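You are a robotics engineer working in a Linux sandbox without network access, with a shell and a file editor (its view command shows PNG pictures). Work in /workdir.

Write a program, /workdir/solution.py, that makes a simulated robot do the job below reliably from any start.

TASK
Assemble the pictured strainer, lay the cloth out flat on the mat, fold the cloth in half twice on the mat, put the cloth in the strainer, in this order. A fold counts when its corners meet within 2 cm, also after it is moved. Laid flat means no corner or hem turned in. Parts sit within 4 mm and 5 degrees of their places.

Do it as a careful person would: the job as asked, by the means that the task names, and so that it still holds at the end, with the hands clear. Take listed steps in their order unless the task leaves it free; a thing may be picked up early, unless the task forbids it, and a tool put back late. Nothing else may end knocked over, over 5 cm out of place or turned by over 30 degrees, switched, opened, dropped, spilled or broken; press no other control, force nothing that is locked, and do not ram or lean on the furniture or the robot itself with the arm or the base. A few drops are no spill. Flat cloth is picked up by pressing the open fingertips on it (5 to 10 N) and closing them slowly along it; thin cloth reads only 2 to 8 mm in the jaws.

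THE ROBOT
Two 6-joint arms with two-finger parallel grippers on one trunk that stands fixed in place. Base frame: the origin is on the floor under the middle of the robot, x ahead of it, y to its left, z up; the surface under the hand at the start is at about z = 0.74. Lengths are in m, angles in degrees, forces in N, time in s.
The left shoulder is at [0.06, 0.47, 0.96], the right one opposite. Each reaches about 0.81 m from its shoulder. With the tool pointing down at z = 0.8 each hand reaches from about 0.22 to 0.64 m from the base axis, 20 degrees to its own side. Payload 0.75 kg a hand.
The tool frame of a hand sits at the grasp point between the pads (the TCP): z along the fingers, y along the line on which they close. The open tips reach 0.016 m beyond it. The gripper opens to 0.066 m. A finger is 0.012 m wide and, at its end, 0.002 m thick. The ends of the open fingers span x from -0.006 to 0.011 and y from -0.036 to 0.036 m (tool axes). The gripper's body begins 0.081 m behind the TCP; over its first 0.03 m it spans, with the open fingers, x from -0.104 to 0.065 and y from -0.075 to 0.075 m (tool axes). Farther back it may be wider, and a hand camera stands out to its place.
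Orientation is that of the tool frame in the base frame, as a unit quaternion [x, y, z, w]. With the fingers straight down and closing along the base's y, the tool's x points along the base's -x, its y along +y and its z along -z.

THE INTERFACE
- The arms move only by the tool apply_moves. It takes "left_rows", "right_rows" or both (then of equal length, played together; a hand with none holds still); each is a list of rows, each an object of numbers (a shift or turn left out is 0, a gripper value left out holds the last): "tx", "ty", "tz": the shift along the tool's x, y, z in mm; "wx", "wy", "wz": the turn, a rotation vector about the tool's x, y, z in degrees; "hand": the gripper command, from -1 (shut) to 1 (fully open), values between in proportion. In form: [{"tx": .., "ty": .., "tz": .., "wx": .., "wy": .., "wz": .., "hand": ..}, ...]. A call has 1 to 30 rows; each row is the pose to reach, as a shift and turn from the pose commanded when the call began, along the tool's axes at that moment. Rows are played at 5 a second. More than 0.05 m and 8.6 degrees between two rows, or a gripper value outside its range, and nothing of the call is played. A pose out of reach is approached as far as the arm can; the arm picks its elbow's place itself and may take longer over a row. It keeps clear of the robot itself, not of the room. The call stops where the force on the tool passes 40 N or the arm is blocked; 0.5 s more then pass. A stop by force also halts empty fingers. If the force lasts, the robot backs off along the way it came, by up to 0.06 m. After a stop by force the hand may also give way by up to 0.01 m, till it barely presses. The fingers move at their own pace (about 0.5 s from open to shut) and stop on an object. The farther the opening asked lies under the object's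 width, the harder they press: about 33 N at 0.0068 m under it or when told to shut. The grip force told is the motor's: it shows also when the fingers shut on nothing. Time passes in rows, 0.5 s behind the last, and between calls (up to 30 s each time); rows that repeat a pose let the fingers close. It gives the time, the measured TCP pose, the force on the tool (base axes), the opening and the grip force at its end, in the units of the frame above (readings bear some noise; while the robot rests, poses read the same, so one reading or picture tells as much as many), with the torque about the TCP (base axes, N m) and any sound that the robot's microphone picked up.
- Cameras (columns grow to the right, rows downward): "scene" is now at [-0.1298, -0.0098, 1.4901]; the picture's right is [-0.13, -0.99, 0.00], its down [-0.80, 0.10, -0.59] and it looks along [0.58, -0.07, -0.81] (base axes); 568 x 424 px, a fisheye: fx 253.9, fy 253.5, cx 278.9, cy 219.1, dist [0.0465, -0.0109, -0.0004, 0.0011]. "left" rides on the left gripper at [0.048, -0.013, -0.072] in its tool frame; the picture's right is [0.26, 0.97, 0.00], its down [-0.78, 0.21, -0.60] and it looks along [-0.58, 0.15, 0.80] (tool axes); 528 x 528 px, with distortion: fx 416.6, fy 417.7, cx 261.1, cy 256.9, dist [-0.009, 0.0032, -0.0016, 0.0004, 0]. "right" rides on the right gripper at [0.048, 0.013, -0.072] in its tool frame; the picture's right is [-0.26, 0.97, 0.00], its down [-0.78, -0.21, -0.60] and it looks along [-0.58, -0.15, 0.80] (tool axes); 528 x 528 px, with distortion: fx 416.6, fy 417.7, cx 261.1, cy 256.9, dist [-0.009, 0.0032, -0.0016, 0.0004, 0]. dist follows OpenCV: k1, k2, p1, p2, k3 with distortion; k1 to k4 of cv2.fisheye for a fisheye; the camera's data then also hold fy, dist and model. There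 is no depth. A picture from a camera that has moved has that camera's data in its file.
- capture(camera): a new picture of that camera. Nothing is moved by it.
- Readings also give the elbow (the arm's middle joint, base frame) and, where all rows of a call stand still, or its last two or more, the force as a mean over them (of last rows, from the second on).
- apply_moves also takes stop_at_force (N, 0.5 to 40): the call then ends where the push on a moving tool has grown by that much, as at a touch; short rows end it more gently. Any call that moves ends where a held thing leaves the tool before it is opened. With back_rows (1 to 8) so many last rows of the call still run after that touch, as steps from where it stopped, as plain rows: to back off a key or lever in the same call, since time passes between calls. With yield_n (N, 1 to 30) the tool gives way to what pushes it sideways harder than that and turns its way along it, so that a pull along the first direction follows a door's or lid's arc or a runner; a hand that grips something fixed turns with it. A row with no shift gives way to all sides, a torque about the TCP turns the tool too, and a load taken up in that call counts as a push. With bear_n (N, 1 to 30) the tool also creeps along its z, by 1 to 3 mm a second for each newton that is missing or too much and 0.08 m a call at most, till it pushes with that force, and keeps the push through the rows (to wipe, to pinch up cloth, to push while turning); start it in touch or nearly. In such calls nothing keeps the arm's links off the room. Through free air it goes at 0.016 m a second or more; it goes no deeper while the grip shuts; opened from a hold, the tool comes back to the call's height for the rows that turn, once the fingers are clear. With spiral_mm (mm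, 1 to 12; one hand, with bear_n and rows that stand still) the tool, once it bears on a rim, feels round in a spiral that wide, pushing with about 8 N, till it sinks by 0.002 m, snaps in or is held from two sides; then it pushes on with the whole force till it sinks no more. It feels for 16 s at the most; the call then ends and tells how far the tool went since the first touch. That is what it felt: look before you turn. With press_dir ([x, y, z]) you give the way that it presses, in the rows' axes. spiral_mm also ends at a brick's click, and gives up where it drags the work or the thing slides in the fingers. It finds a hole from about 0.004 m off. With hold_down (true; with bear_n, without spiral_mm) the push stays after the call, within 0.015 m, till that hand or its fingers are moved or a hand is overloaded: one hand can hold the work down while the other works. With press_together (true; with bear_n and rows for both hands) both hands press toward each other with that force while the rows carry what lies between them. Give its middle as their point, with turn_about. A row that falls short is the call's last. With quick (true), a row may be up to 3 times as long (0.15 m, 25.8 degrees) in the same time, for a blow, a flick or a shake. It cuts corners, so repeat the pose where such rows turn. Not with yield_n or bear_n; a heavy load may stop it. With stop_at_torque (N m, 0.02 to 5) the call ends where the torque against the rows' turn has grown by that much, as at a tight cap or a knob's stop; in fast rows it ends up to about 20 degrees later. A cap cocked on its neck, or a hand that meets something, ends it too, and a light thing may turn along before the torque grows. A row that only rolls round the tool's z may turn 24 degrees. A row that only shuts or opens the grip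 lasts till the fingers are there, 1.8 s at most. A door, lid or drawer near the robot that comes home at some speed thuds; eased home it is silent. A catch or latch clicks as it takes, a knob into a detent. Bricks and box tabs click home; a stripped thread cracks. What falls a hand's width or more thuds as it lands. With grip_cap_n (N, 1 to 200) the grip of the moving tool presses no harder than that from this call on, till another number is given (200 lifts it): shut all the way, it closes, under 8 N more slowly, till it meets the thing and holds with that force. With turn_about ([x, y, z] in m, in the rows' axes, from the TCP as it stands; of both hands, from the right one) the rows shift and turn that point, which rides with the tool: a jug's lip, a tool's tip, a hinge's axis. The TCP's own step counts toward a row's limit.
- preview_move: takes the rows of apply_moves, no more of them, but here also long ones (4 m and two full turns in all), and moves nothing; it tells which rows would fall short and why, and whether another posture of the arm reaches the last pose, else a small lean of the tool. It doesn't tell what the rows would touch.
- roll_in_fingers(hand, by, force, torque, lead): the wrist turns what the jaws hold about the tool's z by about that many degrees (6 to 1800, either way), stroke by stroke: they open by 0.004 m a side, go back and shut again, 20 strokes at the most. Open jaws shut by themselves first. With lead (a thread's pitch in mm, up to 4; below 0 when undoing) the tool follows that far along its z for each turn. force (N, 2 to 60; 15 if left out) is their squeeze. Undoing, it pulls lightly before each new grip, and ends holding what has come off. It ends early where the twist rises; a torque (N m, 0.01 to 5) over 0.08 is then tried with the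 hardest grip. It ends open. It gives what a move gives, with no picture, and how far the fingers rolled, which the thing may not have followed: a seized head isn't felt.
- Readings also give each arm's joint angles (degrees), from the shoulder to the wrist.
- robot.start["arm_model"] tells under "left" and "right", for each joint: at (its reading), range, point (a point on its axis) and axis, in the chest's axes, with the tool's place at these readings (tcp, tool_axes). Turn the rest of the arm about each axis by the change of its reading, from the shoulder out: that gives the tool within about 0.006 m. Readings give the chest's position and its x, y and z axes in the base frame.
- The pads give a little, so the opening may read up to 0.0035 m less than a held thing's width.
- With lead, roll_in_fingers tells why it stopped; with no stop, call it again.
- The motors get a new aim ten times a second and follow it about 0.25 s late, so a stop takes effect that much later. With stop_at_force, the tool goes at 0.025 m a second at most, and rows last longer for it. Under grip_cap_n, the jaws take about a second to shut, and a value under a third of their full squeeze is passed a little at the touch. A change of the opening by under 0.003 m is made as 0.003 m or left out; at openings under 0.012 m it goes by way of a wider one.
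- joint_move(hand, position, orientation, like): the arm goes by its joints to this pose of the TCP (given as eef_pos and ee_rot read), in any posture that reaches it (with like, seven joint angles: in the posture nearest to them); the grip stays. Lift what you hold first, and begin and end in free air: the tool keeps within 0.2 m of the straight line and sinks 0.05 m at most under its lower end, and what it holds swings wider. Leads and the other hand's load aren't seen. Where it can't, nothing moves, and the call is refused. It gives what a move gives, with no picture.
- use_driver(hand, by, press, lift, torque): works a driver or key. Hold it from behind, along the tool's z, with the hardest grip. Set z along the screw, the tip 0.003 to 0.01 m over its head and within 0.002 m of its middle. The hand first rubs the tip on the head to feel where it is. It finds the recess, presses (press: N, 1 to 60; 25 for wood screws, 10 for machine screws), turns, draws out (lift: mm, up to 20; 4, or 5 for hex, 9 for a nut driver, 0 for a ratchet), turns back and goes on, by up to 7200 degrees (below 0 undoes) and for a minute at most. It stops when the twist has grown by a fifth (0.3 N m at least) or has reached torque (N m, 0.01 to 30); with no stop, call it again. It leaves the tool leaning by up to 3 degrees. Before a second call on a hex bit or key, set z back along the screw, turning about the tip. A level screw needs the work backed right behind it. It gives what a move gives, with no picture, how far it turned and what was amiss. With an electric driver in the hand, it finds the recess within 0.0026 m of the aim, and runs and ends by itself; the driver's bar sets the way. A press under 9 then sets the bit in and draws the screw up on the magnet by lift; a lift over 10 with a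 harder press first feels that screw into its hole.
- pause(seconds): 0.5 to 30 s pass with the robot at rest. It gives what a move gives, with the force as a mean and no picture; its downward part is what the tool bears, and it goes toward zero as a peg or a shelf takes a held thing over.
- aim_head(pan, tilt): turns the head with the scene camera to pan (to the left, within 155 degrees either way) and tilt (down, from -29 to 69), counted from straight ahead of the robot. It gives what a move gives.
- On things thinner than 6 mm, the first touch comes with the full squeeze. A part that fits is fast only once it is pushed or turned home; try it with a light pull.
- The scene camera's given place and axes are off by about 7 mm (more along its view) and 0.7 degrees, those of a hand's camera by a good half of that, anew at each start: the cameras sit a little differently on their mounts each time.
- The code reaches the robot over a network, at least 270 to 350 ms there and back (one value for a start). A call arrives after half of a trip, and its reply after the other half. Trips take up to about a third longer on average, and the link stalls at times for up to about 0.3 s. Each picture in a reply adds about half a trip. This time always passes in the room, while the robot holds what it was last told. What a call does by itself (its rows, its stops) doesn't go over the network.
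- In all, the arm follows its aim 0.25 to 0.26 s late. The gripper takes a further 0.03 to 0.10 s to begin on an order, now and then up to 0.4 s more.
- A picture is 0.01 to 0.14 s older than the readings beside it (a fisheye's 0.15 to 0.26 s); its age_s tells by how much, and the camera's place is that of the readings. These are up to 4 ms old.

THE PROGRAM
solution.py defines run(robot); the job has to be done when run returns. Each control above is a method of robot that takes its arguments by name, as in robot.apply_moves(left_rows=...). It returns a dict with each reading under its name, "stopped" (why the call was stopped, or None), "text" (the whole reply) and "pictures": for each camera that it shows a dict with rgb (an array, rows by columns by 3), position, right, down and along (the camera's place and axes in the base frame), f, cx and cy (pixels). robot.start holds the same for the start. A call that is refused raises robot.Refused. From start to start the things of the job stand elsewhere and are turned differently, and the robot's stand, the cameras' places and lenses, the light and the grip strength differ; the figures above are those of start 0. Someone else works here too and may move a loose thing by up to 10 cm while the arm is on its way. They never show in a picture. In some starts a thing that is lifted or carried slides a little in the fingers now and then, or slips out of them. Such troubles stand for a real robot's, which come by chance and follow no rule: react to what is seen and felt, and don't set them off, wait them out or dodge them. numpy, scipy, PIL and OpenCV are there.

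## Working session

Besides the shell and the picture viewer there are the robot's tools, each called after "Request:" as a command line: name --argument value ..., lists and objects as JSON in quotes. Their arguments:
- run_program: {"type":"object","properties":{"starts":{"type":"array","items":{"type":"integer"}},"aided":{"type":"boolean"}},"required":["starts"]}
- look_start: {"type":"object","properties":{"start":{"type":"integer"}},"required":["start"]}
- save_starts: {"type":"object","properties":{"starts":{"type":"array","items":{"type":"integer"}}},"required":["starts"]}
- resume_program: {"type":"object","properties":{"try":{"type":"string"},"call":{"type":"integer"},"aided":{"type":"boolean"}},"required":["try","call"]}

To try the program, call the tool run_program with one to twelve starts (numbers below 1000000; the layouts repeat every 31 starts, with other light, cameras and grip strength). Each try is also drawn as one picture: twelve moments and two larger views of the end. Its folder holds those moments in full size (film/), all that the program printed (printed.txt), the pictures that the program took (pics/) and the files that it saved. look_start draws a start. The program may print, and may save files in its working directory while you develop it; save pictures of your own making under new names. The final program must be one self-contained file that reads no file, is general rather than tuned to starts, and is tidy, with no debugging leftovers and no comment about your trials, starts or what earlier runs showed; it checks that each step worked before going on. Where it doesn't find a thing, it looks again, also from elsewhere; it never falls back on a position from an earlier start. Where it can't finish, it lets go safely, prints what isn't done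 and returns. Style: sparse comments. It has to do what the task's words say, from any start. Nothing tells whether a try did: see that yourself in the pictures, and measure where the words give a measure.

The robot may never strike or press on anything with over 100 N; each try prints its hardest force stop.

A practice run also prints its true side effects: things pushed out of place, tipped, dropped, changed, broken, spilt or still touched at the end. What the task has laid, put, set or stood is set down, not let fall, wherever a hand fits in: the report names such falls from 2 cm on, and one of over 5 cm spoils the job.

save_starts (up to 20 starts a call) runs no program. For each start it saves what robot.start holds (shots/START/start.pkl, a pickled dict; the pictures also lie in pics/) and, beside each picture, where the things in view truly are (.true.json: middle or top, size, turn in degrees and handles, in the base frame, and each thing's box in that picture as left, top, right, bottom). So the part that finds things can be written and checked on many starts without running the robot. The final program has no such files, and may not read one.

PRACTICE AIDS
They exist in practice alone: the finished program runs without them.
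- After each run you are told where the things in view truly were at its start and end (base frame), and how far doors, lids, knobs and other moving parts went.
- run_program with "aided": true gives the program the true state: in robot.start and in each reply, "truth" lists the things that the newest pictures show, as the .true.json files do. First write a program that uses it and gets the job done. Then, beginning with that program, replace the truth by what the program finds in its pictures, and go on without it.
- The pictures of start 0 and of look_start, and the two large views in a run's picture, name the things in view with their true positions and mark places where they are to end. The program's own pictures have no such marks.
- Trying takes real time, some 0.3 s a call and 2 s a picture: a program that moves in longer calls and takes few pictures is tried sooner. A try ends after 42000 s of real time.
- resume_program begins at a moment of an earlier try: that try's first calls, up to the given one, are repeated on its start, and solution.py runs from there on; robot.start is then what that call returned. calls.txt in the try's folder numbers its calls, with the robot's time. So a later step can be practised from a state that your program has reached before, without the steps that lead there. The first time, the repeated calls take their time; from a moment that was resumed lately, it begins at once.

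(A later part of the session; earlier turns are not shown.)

```bash
cd /workdir && cat src/75_spread.py src/90_main.py
```

```text
# ---------------------------------------------------------------- laying the cloth flat

AWAY = toward(0)
# Where the fingertips meet, along the hem and inward from a corner, and their opening.
HEM_GRIPS = [(0.014, 0.011, 0.032), (0.014, 0.016, 0.04)]
ONE_LAYER = 0.0033


def corner_pinch(corner, along, grip, straight=False):
    """A pinch across that hem of the corner which runs most nearly along the given way; also the hem's direction."""
    inset, depth, opening = grip
    side = np.sign(np.cross(along, corner.inward)[2]) or 1
    hem = along if straight else spin(-45 * side) @ corner.inward
    inward = spin(90 * side) @ hem
    return Pinch(corner.place + hem * inset + inward * depth, heading(inward), opening, slack=45, creep=0.006), hem


def tip_pinch(corner, top_layer):
    """A pinch across the corner's tip; a narrow one takes only the top layer."""
    depth, opening = (0.02, 0.026) if top_layer else (0.015, 0.042)
    return Pinch(corner.place + corner.inward * depth, heading(corner.inward) + 90, opening, slack=45)


def second_pinches(sight, held, doubled):
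    """Costs and pinches on a corner next to the held one or, unless the cloth lies doubled, on a hem by the farthest."""
    farthest = norm(sight.outline - held).max()
    for corner in sight.corners:
        distance = norm(corner.place - held)
        if doubled:
            if 0.17 < distance < 0.29:
                yield corner.doubt, tip_pinch(corner, True)
        elif distance > max(farthest - 0.015, SIDE):
            for hem in sight.legs(corner):
                length = min(norm(hem - corner.place), 0.11)
                spot = corner.place + unit(hem - corner.place) * max(length - 0.02, 0.02)
                inward = sight.inward(spot, 0.015)
                yield (corner.doubt + abs(corner.angle - 90) / 30 + 3 - 30 * length,
                       Pinch(spot + inward * 0.011, heading(inward), 0.032, slack=30, creep=0.006))
        elif distance > 0.19:
            yield 2 * corner.doubt - 1, corner_pinch(corner, unit(held - corner.place), HEM_GRIPS[0])[0]


def is_square(sight, area, side, stray):
    """Whether the footprint is a square of at least that area and side, from which the outline strays no farther."""
    if sight.area < area:
        return False
    _, sides, strays = sight.rectangle()
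    dbg('square?', sight.area, np.round(sides * 1000), strays)  # DBG
    return sides.min() > side and strays < stray


class Spreading(Handling):
    def __init__(self, rig, mat, sieve):
        super().__init__(rig, mat, sieve)
        # The flat cloth's place: on the mat, and as far as it allows in both arms' reach.
        self.place = self.middle + [-0.012, np.clip(-0.4 * self.middle[1], -0.02, 0.01), 0]
        self.aloft = at([0.45, self.place[1] + 0.015], 1.01)
        # Pinched corners stay curled up. Once the cloth has been turned over, the near ones curl down, as the folds need them.
        self.turned_over = False

    def over_edge(self, end, length, low):
        """A landing that draws the hanging cloth up over the table's near edge, which unrolls its hem."""
        marks = (0.02, length + 0.04), (-0.08, length + 0.025), (-0.08, low), (0.01, low)
        return [at([self.middle[0] - MAT_HALF + x, end[1]], TABLE + z) for x, z in marks] + [end]

    def lay(self, routes, way, style, keep=()):
        """Follow the routes, which go that way and down to the mat, and let go there."""
        if not self.carry(routes, step=0.018, lean=np.cross(-way, UP) * style.lean):
            return False
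        self.release(style, way, keep)
        return True

    def line(self, middle, width):
        return {arm: middle + [0, arm.side * width / 2, 0] for arm in self.rig.arms}

    def through(self, points):
        return self.carry({arm: [p] for arm, p in points.items()})

    def stretch(self, width):
        """Part the hands over the mat till the cloth just holds them back; returns how far apart they are then, or None if it is lost."""
        rig, lags = self.rig, []
        for wanted in np.arange(min(width, 0.39) - 0.012, 0.4, 0.012):
            if not self.through(self.line(self.aloft, wanted)):
                return None
            width = tips(rig.left.tool())[1] - tips(rig.right.tool())[1]
            lags.append(wanted - width)
            if len(lags) > 2 and lags[-1] > min(np.min(lags[1:]), 0.003) + 0.0045:
                break
        dbg('stretched', width, dbg_widths(self)); dbg_cloth('taut', self)  # DBG
        return width - 0.002

    def laying_path(self, width, gathered):
        length = min(SIDE - gathered, SIDE ** 2 / (width + 0.025))
        end = self.place + [length - SIDE / 2, max(0, self.middle[1] - 0.145 + width / 2 - self.place[1]), 0.008]
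        return self.over_edge(end, length, length - 0.035)

    def lay_out(self, width, gathered, style, keep=()):
        """Lay the cloth that hangs between the hands down."""
        if width is None:
            return False
        first, *path = [self.line(p, width) for p in self.laying_path(width, gathered)]
        if not self.through(first):
            return False
        self.rig.rest(0.8)
        dbg_cloth('curtain', self); dbg(dbg_widths(self))  # DBG
        return self.lay({arm: [points[arm] for points in path] for arm in self.rig.arms}, AWAY, style, keep)

    # ------------------------------------------------------------ from a heap

    def take_corner(self, corners, top_layer):
        """Pinch the first corner in reach, with the left hand if it gets there. Returns the arm that holds it."""
        for arm, corner in itertools.product(self.rig.arms, corners):
            pinches = {arm: tip_pinch(corner, top_layer)}
            cost, poses = self.choose(pinches)
            if cost < 8:
                dbg('CORNER', arm.name, corner.place, corner.doubt, 'off', dbg_off(self, corner.place), cost, top_layer)  # DBG
                return arm if self.pinch(pinches, poses, tries=2, most=ONE_LAYER if top_layer else FULL_OPEN) else None
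        raise Failed('no corner of the cloth is in reach')

    def hang(self, arm, point, roll):
        """Lift the held cloth clear of the table and bring it to point, with the wrist at that angle."""
        T = arm.tool(arm.goal)
        here, inward = tips(T), unit(at(point - tips(T), 0))
        swing = arm.bearing(point) + roll - arm.bearing(here) - wrap(heading(-upright(T)[1][:, 0]) - arm.bearing(here))
        self.rig.park(self.rig.other(arm))
        route = [here + inward * 0.03 + UP * 0.11, at(here + inward * 0.11, 1.09), point]
        return self.carry({arm: route}, {arm: np.array([0, 0.6, 1]) * swing})

    def trail(self):
        """The left hand hangs the cloth over the mat and draws it down along it. Returns the sight of it."""
        rig, start = self.rig, np.array([0.42, min(self.middle[1], -0.01), 1.13])
        if self.hang(rig.left, start, -30):
            rig.rest(1)
            if self.carry({rig.left: [start + [0, 0.02, -0.04], at(start + [0, 0.36, 0], MAT_TOP + 0.02)]}, step=0.02):
                return self.look(start + [-0.02, 0.1, 0], 0.17)

    def take_second(self, sight, doubled):
        """The right hand pinches the likeliest of the second pinches that it reaches."""
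        rig = self.rig
        dbg_cloth('kite', self); dbg('area', sight.area)  # DBG
        for cost, pinch in sorted(second_pinches(sight, self.held_at()[rig.left], doubled), key=lambda option: option[0]):
            dbg('tip', cost, pinch.spot[:2], 'off', dbg_off(self, pinch.spot), norm(pinch.spot - self.held_at()[rig.left]))  # DBG
            poses = self.choose({rig.right: pinch})[1]
            if poses:
                return self.pinch({rig.right: pinch}, poses, tries=2 + doubled, most=ONE_LAYER if doubled else FULL_OPEN)
        return False

    def take_up(self):
        """Lift the cloth with both hands and stretch it in front of the robot; returns how far apart they are, or None."""
        points = self.held_at()
        apart = points[self.rig.left] - points[self.rig.right]
        width = min(norm(apart) - 0.01, 0.39)
        routes = {arm: [points[arm] + UP * 0.05, p] for arm, p in self.line(self.aloft, width - 0.012).items()}
        return self.stretch(width) if self.carry(routes, dict.fromkeys(routes, [0, wrap(90 - heading(apart))])) else None

    def open_out(self, corners, top_layer):
        """Hang the cloth from a corner, take it with the other hand as well, and lay it out.

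        While it comes down doubled, the left hand holds on and the right one changes to a corner next to the held one.
        """
        rig, arm = self.rig, self.take_corner(corners, top_layer)
        if arm is rig.right:
            return (self.hang(arm, np.array([0.36, self.middle[1] - 0.06, 1.1]), 0)
                    and self.carry({arm: [at([0.34, 0.13], MAT_TOP + 0.02)]}, step=0.02))
        sight = arm and self.trail()
        for doubled in (False, True, True):
            if not (sight and sight.found and self.take_second(sight, doubled) and self.lay_out(self.take_up(), 0.02, LOW, [rig.left])):
                return False
            sight = self.look(self.place - AWAY * 0.02, 0.17)
            if sight.area > 0.7:
                break
        self.release(LOW)
        return True

    # ------------------------------------------------------------ by two corners

    def pair_job(self, sight, a, b, grip):
        """The cost of lifting the cloth by the corners a (left hand) and b and laying it on the mat, and a function that does so."""
        rig, along, straight = self.rig, unit(b.place - a.place), sight.off_hem(a, b) < 0.04
        (left, left_hem), (right, right_hem) = corner_pinch(a, along, grip, straight), corner_pinch(b, -along, grip, straight)
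        pinches, middle, apart = {rig.left: left, rig.right: right}, (left.spot + right.spot) / 2, left.spot - right.spot
        swing, gathered = wrap(90 - heading(apart)), grip[1] + grip[2] / 2
        width = np.clip(norm(b.place - a.place), 0.262, 0.272) - 2 * grip[0] + 0.003
        inward = unit(sight.points.mean(0) - middle)
        near = (spin(swing) @ inward)[0] > 0
        path = self.laying_path(width, gathered)
        lifts = [middle + inward * 0.01 + UP * 0.04, at(middle + inward * 0.04, 0.87), at(middle * 0.6 + path[0] * 0.4, 0.96),
                 at(middle * 0.3 + path[0] * 0.7, 1.02)]
        shares = np.array([0, 0, 0.5] + [1] * (len(path) + 1))
        slack = max(min(norm(apart), width) - 0.017, 0.15)
        widths = [norm(apart) - 0.004] + [slack] * 3 + [width] * len(path)
        routes = {arm: [p + spin(swing * s) @ unit(apart) * arm.side * w / 2 for p, s, w in zip(lifts + path, shares, widths)] for arm in rig.arms}
        turns = {arm: (swing + wrap(heading(-apart) - heading(hem))) * shares for arm, hem in zip(rig.arms, (left_hem, -right_hem))}
        cost, poses = self.choose(pinches, routes, turns)

        def job():
            self.turned_over = near and sight.area > 0.6
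            return (self.pinch(pinches, poses) and self.carry(part(routes, 0, 1)) and self.carry(part(routes, 1, 4), part(turns, 1, 4))
                    and self.lay_out(width if straight else self.stretch(slack + 0.01), gathered, PLAIN if near else LOW))

        dbg('hem', cost, [dbg_off(self, c.place) for c in (a, b)], [dbg_ids(self, c.place)[0] for c in (a, b)], straight, 'near' if near else 'far')  # DBG
        return cost + abs(swing) / 60 + 3 * (not near), job

    def lay_by_corners(self, sight, pairs, grip):
        best = np.inf, None
        for doubt, a, b in pairs:
            for left, right in ((a, b), (b, a)):
                if doubt + 1 < best[0] and left.place[1] > right.place[1] - 0.08:
                    cost, job = self.pair_job(sight, left, right, grip)
                    best = min(best, (doubt + cost / 3, job), key=lambda option: option[0])
        if best[1] is None:
            raise Failed('no two corners of the cloth are in reach')
        return best[1]()

    # ------------------------------------------------------------ truing

    def square_up(self, sight, diagonal):
        """Press the corners of a diagonal down, and stretch it if it is the shorter one."""
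        quad = sight.quad()
        lengths = norm(quad[:2] - quad[2:])
        near, far = sight.rectangle()[0][[diagonal, diagonal + 2]]
        short = (lengths[1 - diagonal] - lengths[diagonal]) / 2
        pull, outward = short + 0.007 if short > 0.003 else 0, unit(near - far)
        dbg('diagonal', diagonal, short, pull)  # DBG
        strokes = [Pinch(near + outward * (pull - 0.016), heading(outward), 0, pull, slack=90, press=4),
                   Pinch(far + outward * 0.016, heading(-outward), 0, slack=90, press=5)]
        return self.smooth(dict(zip(self.rig.arms, strokes[::-1] if diagonal else strokes)), 0.008)

    def draw_on_mat(self, sight):
        """Draw the flat cloth to its place by the two corners that lead."""
        quad = sight.quad()
        middle = quad.mean(0)
        leading = sorted(sorted(quad, key=lambda p: (middle - p) @ (self.place - middle))[:2], key=lambda p: -p[1])
        spots = {arm: p + unit(middle - p) * 0.05 for arm, p in zip(self.rig.arms, leading)}
        swing = -wrap(heading(quad[3] + quad[2] - quad[1] - quad[0]), 90)
        return self.draw(spots, np.linspace(middle, self.place, 4), np.linspace(0, swing, 4))

    def on_mat(self, sight):
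        dbg('on mat', square_distance(self.mat, sight.quad()).max() - MAT_HALF)  # DBG
        return square_distance(self.mat, sight.quad()).max() < MAT_HALF + 0.006

    def true_up(self, sight):
        """Bring a cloth that lies nearly flat onto the mat, press its corners down and make it square. Returns the new sight."""
        pressed = False
        for _ in range(5):
            quad = sight.quad()
            lengths = norm(quad[:2] - quad[2:])
            if not self.on_mat(sight) and self.attempt(self.draw_on_mat, sight):
                pass
            elif pressed and np.ptp(lengths) < 0.006:
                break
            else:
                for diagonal in np.argsort(-lengths)[int(pressed):]:
                    self.attempt(self.square_up, sight, diagonal)
                pressed = True
            sight = self.find(sight.middle)
            dbg_cloth('SQUARED', self)  # DBG
            if not is_square(sight, 0.97, 0.245, 0.022):
                break
        return sight

    def spread(self, sight, loose=None):
        """Lay the cloth flat on the mat, and return the sight of it. A folded cloth is first taken by the corner nearest to loose."""
        pair_tries = fruitless = truings = 0
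        self.turned_over = False
        for rounds in range(24):
            dbg_cloth('STATE', self); dbg('area', sight.area)  # DBG
            if (self.turned_over or rounds > 15) and is_square(sight, 0.99, 0.25, 0.019):
                sight, ease, truings = self.true_up(sight), min(truings, 3) / 3, truings + 1
                if is_square(sight, 1.02 - 0.025 * ease, 0.262 - 0.006 * ease, 0.012 + 0.002 * ease) and self.on_mat(sight):
                    return sight
            pairs = [pair for pair in sight.pairs() if pair[0] < (9 if sight.area > 0.7 else 7)][:3]
            if loose is None and pairs and sight.area > 0.33 and abs(sight.middle[1]) < 0.25 and pair_tries < (8 if sight.area > 0.7 else 2):
                done = self.attempt(self.lay_by_corners, sight, pairs, HEM_GRIPS[pair_tries // 2 % 2])
                pair_tries += 1 if done else 2
            else:
                skip = fruitless % max(1, min(3, len(sight.corners)))
                corners = sight.corners[skip:] + sight.corners[:skip] if loose is None else sorted(sight.corners, key=lambda c: norm(c.place - loose))
                done = self.attempt(self.open_out, corners, loose is not None)
                pair_tries, fruitless, loose, self.turned_over = 0, fruitless + 1, None, False
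            sight = self.find(self.place if done else sight.middle)
            fruitless *= sight.area < 0.62
        raise Failed('the cloth could not be laid flat')


# ---------------------------------------------------------------- the job

STEPS = ['assemble the strainer', 'lay the cloth flat', 'fold the cloth twice', 'put the cloth in the strainer']


def do_laundry(work, done):
    """A cloth that does not come out neatly is laid flat again; each time the limits are eased a little."""
    work.last_seen = work.find()
    for ease in (0, 0.001, 0.003, 0.006, 0.02):
        del done[1:]
        sight = work.spread(work.last_seen, work.loose)
        dbg_cloth('FLAT', work)  # DBG
        done.append(STEPS[1])
        work.attempt(work.find_strainer)
        sight = work.fold_twice(sight, ease)
        if sight and is_folded(sight, 2, ease):
            done.append(STEPS[2])
            work.attempt(work.find_strainer)
            if work.stow(sight, ease) and work.lies_in_sieve():
                return done.append(STEPS[3])
        dbg('AGAIN', ease); DBG.update(limit=DBG['again'])  # DBG
    raise Failed('the cloth did not come out neatly')


def run(robot):
    rig, done = Rig(robot), []
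    try:
        mat = calibrate(rig)
        sieve = assemble(rig, mat)
        done.append(STEPS[0])
        dbg_keep(rig, mat, sieve)  # DBG
        do_laundry(Laundry(rig, mat, sieve), done)
    except (Failed, robot.Refused) as trouble:
        dbg('FAILED', traceback.format_exc())  # DBG
        print(f'Stopped because {trouble}. Not done: {", ".join(STEPS[len(done):])}.')
    with contextlib.suppress(Failed, robot.Refused):
        rig.park()
```

```bash
cd /workdir && cat src/20_arm.py
```

```text
# ---------------------------------------------------------------- arms

JOINTS = [0, 1, 3, 4, 5, 6]
FULL_OPEN = 0.066
TIP = 0.016
# The soft joints: spring rates, sag per N m of gravity torque and half the friction band.
STIFFNESS = np.array([43.0, 265.0, 227.0, 10.4, 37.0, 10.4])
SAG = np.radians([0.0, 0.19, 0.22, 1.6, 0.6, 0.0])
BAND = np.radians([0.22, 0.58, 0.35, 0.08, 0.05, 0.2])
# Spread of the unknown errors: the arm's base pose, the joints' zeros and the camera's mount.
ERROR_SPREAD = np.r_[[0.005] * 3, [0.01] * 3, [0.015] * 3, [0.05] * 3, [0.003] * 3, [0.005] * 3]
SAFE_HEIGHT = 0.87
TRUNK = [(0.171, 0.6, 0.85), (0.15, 0.19, 0.97)]
FOREARM_RADIUS = 0.03
HAND = Shape([[(-8, -22, -30), (8, 22, 0)], [(-18, -46, -81), (18, 46, -30)], [(-35, -76, -102), (35, 76, -76)],
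              [(-122, -25, -150), (0, 25, -100)], [(30, -27, -100), (65, 27, -66)], [(-35, -35, -230), (35, 35, -100)]],
             None, spacing=15)
HAND_CORNERS = np.array([corner for box in HAND.boxes for corner in itertools.product(*box.T)])


def tips(T):
    return apply(T, [0, 0, TIP])


def hand_gap(A, B):
    return min(HAND.distance(A, apply(B, HAND.points)), HAND.distance(B, apply(A, HAND.points)))


def arm_gap(joints):
    """The least distance between the two arms' hands and forearms at these joint angles."""
    hands = [arm.tool(q) for arm, q in joints.items()]
    forearms = [np.linspace(*arm.chain(q)[1][[2, 4]], 20) for arm, q in joints.items()]
    return min(hand_gap(*hands), *(HAND.distance(T, line) - FOREARM_RADIUS for T, line in zip(hands, forearms[::-1])))


class Arm:
    """Kinematics, calibration and command state of one arm. Joint angles are as the motors read them."""

    def __init__(self, name, start):
        model = start['arm_model'][name]
        chest = np.array(start['chest position'])
        self.name = name
        self.side = 1 if name == 'left' else -1
        self.home = np.radians(model['at'])[JOINTS]
        self.limits = np.radians(model['range'])[JOINTS]
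        self.points = np.array(model['point'])[JOINTS] + chest
        self.axes = unit(np.array(model['axis'])[JOINTS])
        self.tcp = pose(np.array(model['tcp']) + chest, orthonormal(np.array(model['tool_axes']).T))
        self.shoulder = self.points[1]
        camera = View(start['pictures'][name], 1)
        self.given_mount, self.lens = inverse(self.tcp) @ camera.given, (camera.f, camera.c)
        self.set_errors(np.zeros(18))
        self.q = self.goal = self.aim = self.home.copy()
        self.lost = True
        self.way = np.zeros(6)
        self.bias = np.zeros(6)
        self.width = start[name + '_width']
        self.balance = np.ones(3)
        self.fingers = None

    def set_errors(self, errors):
        self.base = nudged(pose(self.shoulder), errors[:6]) @ pose(-self.shoulder)
        self.zeros = errors[6:12]
        self.mount = nudged(self.given_mount, errors[12:])

    def chain(self, q):
        R, t = np.eye(3), np.zeros(3)
        points, axes = np.empty((6, 3)), np.empty((6, 3))
        for i in range(6):
            points[i], axes[i] = R @ self.points[i] + t, R @ self.axes[i]
            Q = turn(axes[i] * (q[i] - self.home[i]))
            R, t = Q @ R, Q @ (t - points[i]) + points[i]
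        return pose(t, R) @ self.tcp, points, axes

    def jacobian(self, q):
        T, points, axes = self.chain(q)
        return T, np.r_[np.cross(axes, T[:3, 3] - points).T, axes.T]

    def solve(self, target, q):
        """Joint angles that put the nominal chain at the target, or None."""
        for _ in range(30):
            T, J = self.jacobian(q)
            error = difference(target, T)
            if np.abs(error).max() < 2e-5:
                return q
            step = np.linalg.solve(J.T @ J + 1e-6 * np.eye(6), J.T @ error)
            q = q + step * min(1, 0.6 / np.abs(step).max())
        return None

    def tool(self, q=None):
        """Where the tool truly is."""
        return self.base @ self.chain((self.q if q is None else q) + self.zeros)[0]

    def reach(self, T, near=None, margin=3.0):
        """Joint angles for a true tool pose, elbow up and clear of the trunk, limits and singularities, or None."""
        target = inverse(self.base) @ T
        wrist = apply(target, [0, 0, -norm(self.points[4] - self.tcp[:3, 3])])
        if (np.abs(wrist) < [0.18, 0.25, 1.09]).all():
            return None
        wrist = wrist - self.shoulder
        if norm(wrist) > norm(self.points[2] - self.shoulder) + norm(self.points[4] - self.points[2]):
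            return None
        if near is None:
            q = np.radians([heading(wrist) * self.axes[0, 2], 20, 95, 0, 50, 0])
            seed, _, axes = self.chain(q)
            q[5] = difference(target, seed)[3:] @ axes[5]
        else:
            q = near + self.zeros
        q = self.solve(target, q)
        if q is None:
            return None
        q = wrap(q, 2 * np.pi) - self.zeros
        low = np.maximum(self.limits[:, 0], np.radians([-180, -180, 22, -130, 8, -180]))
        high = np.minimum(self.limits[:, 1], np.radians([180, 180, 165, 130, 180, 180]))
        if not np.all((q > low + np.radians(margin)) & (q < high - np.radians(margin))):
            return None
        hand = np.abs(apply(self.chain(q)[0], HAND_CORNERS))
        return None if any((hand < np.add(box, 0.001 * margin)).all(1).any() for box in TRUNK) else q

    def command(self, q, force):
        """The joint command that brings the arm to q against gravity and friction, and pushes with force."""
        T, points, axes = self.chain(q)
        masses = [((points[1] + points[2]) / 2, 0.8, 1), ((points[2] + points[4]) / 2, 0.7, 2),
                  (points[4] + 0.09 * T[:3, 2], 0.6, 5)]
        gravity = sum((np.cross(p - points, -9.8 * m * UP) * axes).sum(1) * (np.arange(6) <= last)
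                      for p, m, last in masses)
        torque = np.cross(axes, T[:3, 3] - points) @ force
        return q - SAG * gravity + BAND * self.way + self.bias + torque / STIFFNESS

    def read(self, reply):
        q = np.radians(reply[self.name + '_joint angles'])[JOINTS]
        T, J = self.jacobian(q)
        error = np.array(reply[self.name + '_eef_pos']) - T[:3, 3]
        self.q = q + J[:3].T @ np.linalg.solve(J[:3] @ J[:3].T + 0.01 * np.eye(3), error)
        self.width = reply[self.name + '_width']

    def bearing(self, p):
        return heading(np.asarray(p)[:2] - self.shoulder[:2])

    def drawn_in(self, T, distance):
        return shifted(T, -toward(self.bearing(T[:3, 3])) * distance)

    def leaned_out(self, R, p, degrees):
        return turn(np.cross(toward(self.bearing(p)), UP) * np.radians(degrees)) @ R

    def viewpoint(self, target, R, distance, pixel_row=-0.2):
        """The tool pose from which the hand camera sees the target, a little off the fingers' side of the picture."""
        ray = R @ self.mount[:3, :3] @ unit([0, pixel_row, 1])
        return pose(target - ray * distance - R @ self.mount[:3, 3], R)


class Rig:
    """The robot: both arms, in true poses, and the cameras."""

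    def __init__(self, robot):
        self.robot = robot
        self.left, self.right = self.arms = Arm('left', robot.start), Arm('right', robot.start)
        self.scene_error = np.zeros(6)
        self.scene_balance = np.ones(3)
        self.stopped = None
        self.holding = []

    def other(self, arm):
        return self.right if arm is self.left else self.left

    def take(self, reply):
        for arm in self.arms:
            arm.read(reply)
        self.stopped = reply['stopped'] or next((line for line in reply['text'].splitlines() if 'out of reach' in line), None)

    def look(self, arm=None):
        """A picture of the arm's hand camera, or of the scene camera."""
        name = arm.name if arm else 'scene'
        picture = self.robot.capture(camera=name)['pictures'][name]
        if arm is None:
            view = View(picture, self.scene_balance)
            view.T = nudged(view.given, self.scene_error)
        else:
            view = View(picture, arm.balance, arm.fingers)
            q = arm.solve(view.given @ inverse(arm.given_mount), arm.q)
            view.q = arm.q = arm.q if q is None else q
            view.T = arm.tool() @ arm.mount
        view.arm = arm
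        dbg_view(view)  # DBG
        return view

    def rise(self, arm, height, width=None):
        """Straight up, drawing in toward the shoulder if the arm would not reach."""
        T = arm.tool(arm.goal)
        for inward in np.arange(0, 0.2, 0.01):
            goal = arm.drawn_in(shifted(T, UP * height), inward)
            if arm.reach(goal, arm.goal) is not None:
                return self.move(arm, goal, step=0.025, width=width)

    def vantage(self, arm, target, yaw, lean, distance, pixel_row):
        """The reachable pose nearest to the wanted one from which the hand camera sees the target, or None."""
        for extra in (0, 4, 8, 12, 16, 20, 24, 28, 32, 36, 40, 45, 50, -8, -16, -24):
            R = arm.leaned_out(tool_down(yaw, lean), target, extra)
            T = arm.viewpoint(target, R, distance + 0.002 * max(extra, 0), pixel_row)
            if T[2, 3] > SAFE_HEIGHT and arm.reach(T, margin=4) is not None and self.way({arm: T}):
                return T

    def look_at(self, arm, target, yaw, lean, distance, pixel_row=-0.1):
        """A list with the picture from that vantage, if there is one."""
        T = self.vantage(arm, target, yaw, lean, distance, pixel_row)
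        if T is None:
            return []
        self.go({arm: T})
        return [self.look(arm)]

    def rest(self, seconds):
        self.take(self.robot.pause(seconds=seconds))

    def sync(self, arm, q):
        """Go to q by a joint move, after which the commanded pose is known."""
        arm.way, arm.bias = np.sign(q - arm.q), np.zeros(6)
        aim = arm.command(q, np.zeros(3))
        T = arm.chain(aim)[0]
        with contextlib.suppress(self.robot.Refused):
            self.take(self.robot.joint_move(hand=arm.name, position=T[:3, 3].tolist(),
                                            orientation=Rotation.from_matrix(T[:3, :3]).as_quat().tolist(),
                                            like=np.insert(np.degrees(aim), 2, 0.0).tolist()))
            arm.goal, arm.aim, arm.lost = q, aim, False

    def play(self, paths, widths=None, forces=None, **options):
        """Follow joint paths of equal length. Widths and forces may be given per arm, as one value or one per row."""
        count = len(next(iter(paths.values())))
        aims, grips = {}, {}
        for arm, path in paths.items():
            push = np.broadcast_to((forces or {}).get(arm, np.zeros(3)), (count, 3))
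            aims[arm] = [arm.aim]
            for before, q, force in zip([arm.goal] + list(path), path, push):
                arm.way = np.where(np.abs(q - before) > np.radians(0.03), np.sign(q - before), arm.way)
                aims[arm].append(arm.command(q, force))
            if (widths or {}).get(arm) is not None:
                grips[arm] = np.broadcast_to(widths[arm], count)
            arm.goal = path[-1]
        rows = []
        for i in range(count):
            steps = [difference(arm.chain(a[i + 1])[0], arm.chain(a[i])[0]) for arm, a in aims.items()]
            parts = int(max(max(norm(s[:3]) / 0.048, np.degrees(norm(s[3:])) / 8.3) for s in steps)) + 1
            rows += [(i, {arm: a[i] + (a[i + 1] - a[i]) * k / parts for arm, a in aims.items()})
                     for k in range(1, parts + 1)]
        for first in range(0, len(rows), 30):
            batch = rows[first:first + 30]
            call = {arm.name + '_rows': [self.row(arm, row[arm], grips[arm][i] if arm in grips else None)
                                         for i, row in batch] for arm in paths}
            self.take(self.robot.apply_moves(**call, **options))
            for arm in paths:
                arm.aim = batch[-1][1][arm]
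            dbg_play(self, paths, forces, first + 30 >= len(rows))  # DBG
            if self.stopped:
                for arm in paths:
                    arm.goal, arm.lost, arm.bias = arm.q, True, np.zeros(6)
                    arm.aim = arm.command(arm.q, np.zeros(3))
                return False
        return True

    @staticmethod
    def row(arm, aim, width):
        step = inverse(arm.chain(arm.aim)[0]) @ arm.chain(aim)[0]
        values = np.r_[step[:3, 3] * 1000, np.degrees(rotvec(step[:3, :3]))]
        row = dict(zip(('tx', 'ty', 'tz', 'wx', 'wy', 'wz'), values.tolist()))
        if width is not None:
            row['hand'] = float(np.clip(2 * width / FULL_OPEN - 1, -1, 1))
        return row

    @staticmethod
    def lines(routes, step, begin=None):
        """Joint paths along straight lines through each arm's poses, all arms passing them together."""
        paths = {arm: [begin[arm] if begin else arm.goal] for arm in routes}
        for leg in zip(*routes.values()):
            starts = [arm.tool(paths[arm][-1]) for arm in routes]
            moves = [difference(T, S) for T, S in zip(leg, starts)]
            count = int(max(max(norm(m[:3]) / step, np.degrees(norm(m[3:])) / 7) for m in moves)) + 1
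            for arm, S, m in zip(routes, starts, moves):
                for k in range(1, count + 1):
                    T = nudged(S, m * k / count)
                    detours = (D for d in np.arange(0, 0.08, 0.003) for D in (arm.drawn_in(T, d), shifted(T, [d / 2, 0, 0])))
                    q = next((q for q in (arm.reach(D, paths[arm][-1], margin=0) for D in detours) if q is not None), None)
                    if q is None or np.abs(q - paths[arm][-1]).max() > 1:
                        raise Failed(f'the {arm.name} arm does not reach its way')
                    paths[arm].append(q)
        return {arm: path[1:] for arm, path in paths.items()}

    def follow(self, routes, step=0.035, **options):
        for arm, route in routes.items():
            arm.bias = arm.bias * np.exp(-norm(route[-1][:3, 3] - arm.tool(arm.goal)[:3, 3]) / 0.1)
        return self.play(self.lines(routes, step), **options)

    def move(self, arm, *poses, step=0.035, width=None, force=np.zeros(3), **options):
        return self.follow({arm: poses}, step, widths={arm: width}, forces={arm: force}, **options)

    def travel(self, goals, widths=None):
        """Free moves by the joints, for hands that are above the things on the table."""
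        paths = {}
        for arm, T in goals.items():
            q = arm.reach(T, margin=0)
            if q is None:
                raise Failed(f'the {arm.name} arm does not reach its goal')
            if arm.lost:
                self.sync(arm, arm.q)
            paths[arm], arm.bias = q, np.zeros(6)
        count = 1
        for arm, q in paths.items():
            marks = [arm.tool(arm.goal + (q - arm.goal) * t) for t in np.linspace(0, 1, 9)]
            moves = np.array([difference(b, a) for a, b in zip(marks, marks[1:])])
            count = max(count, int(8 * max(norm(moves[:, :3]).max() / 0.044, np.degrees(norm(moves[:, 3:]).max()) / 7.8)) + 1)
        return self.play({arm: np.linspace(arm.goal, q, count + 1)[1:] for arm, q in paths.items()},
                         widths if isinstance(widths, dict) else dict.fromkeys(paths, widths))

    def way(self, goals):
        """Stages of free moves to the goals in which the arms keep apart, or None."""
        def apart(stages):
            joints = [{arm: arm.goal for arm in self.arms}]
            for stage in stages:
                joints.append(joints[-1] | {arm: arm.reach(T, margin=0) for arm, T in stage.items()})
            return all(q is not None for qs in joints for q in qs.values()) and all(
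                arm_gap({arm: a[arm] + (b[arm] - a[arm]) * t for arm in a}) > least
                for a, b in zip(joints, joints[1:]) for t in np.linspace(0.1, 1, 12))

        least = min(0.008, arm_gap({arm: arm.goal for arm in self.arms}))
        free = [arm for arm in self.arms if arm not in self.holding]
        back = {arm: shifted(arm.tool(arm.goal), [0, 0.09 * arm.side, 0.01]) for arm in free}
        short = {arm: shifted(T, [0, 0.09 * arm.side, 0.01]) for arm, T in goals.items()}
        parked = {arm: self.parked(arm) for arm in free}
        ways = [[goals], [short, goals], [back, goals], [back, short, goals], [parked, goals], [back, parked, goals],
                [parked, short, goals]]
        return next(filter(apart, ways), None)

    def go(self, goals, widths=FULL_OPEN):
        """Free moves at a safe height; a free arm makes room."""
        for _ in range(3):
            for arm in self.arms:
                if arm not in self.holding and tips(arm.tool())[2] < SAFE_HEIGHT - 0.025:
                    self.rise(arm, SAFE_HEIGHT - tips(arm.tool(arm.goal))[2])
            way = self.way(goals)
            dbg('NO WAY') if not way else None  # DBG
            if way and all(self.travel(stage, widths) for stage in way):
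                return
            for arm in set(self.arms) - set(self.holding):
                with contextlib.suppress(Failed):
                    self.move(arm, shifted(arm.tool(arm.goal), [0, 0.05 * arm.side, 0]))
        raise Failed('the hands are in each other\'s way')

    def settle(self, arms, tolerance=0.001, turn_tolerance=0.5, tries=4):
        """Correct what sag and friction have left between the arms and their goals."""
        for _ in range(tries):
            off = [arm for arm in arms if not self.arrived(arm, tolerance, turn_tolerance)]
            if not off:
                return True
            for arm in off:
                error = arm.goal - arm.q
                error[np.abs(error) < np.radians([0.05, 0.05, 0.05, 0.12, 0.08, 0.25])] = 0
                arm.way = np.where(error * arm.way > 0, arm.way, np.where(error == 0, arm.way, np.sign(error) * 0.9))
                arm.bias = arm.bias + 0.7 * np.clip(error, -0.04, 0.04)
            self.play({arm: [arm.goal] for arm in off})
        return all(self.arrived(arm, tolerance, turn_tolerance) for arm in arms)

    @staticmethod
    def arrived(arm, tolerance, turn_tolerance):
        error = difference(arm.tool(arm.goal), arm.tool())
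        return norm(error[:3]) < tolerance and np.degrees(norm(error[3:])) < turn_tolerance

    def grip(self, arms, width, force=np.zeros(3), **options):
        return self.play({arm: [arm.goal] for arm in arms}, {arm: width for arm in arms},
                         {arm: force for arm in arms}, **options)

    @staticmethod
    def parked(arm):
        return pose([0.34, 0.56 * arm.side, 0.98], tool_down(0))

    def park(self, *arms):
        away = [arm for arm in arms or self.arms if norm(difference(arm.tool(), self.parked(arm))) > 0.05 or arm.width < 0.06]
        if away:
            self.go({arm: self.parked(arm) for arm in away})
```

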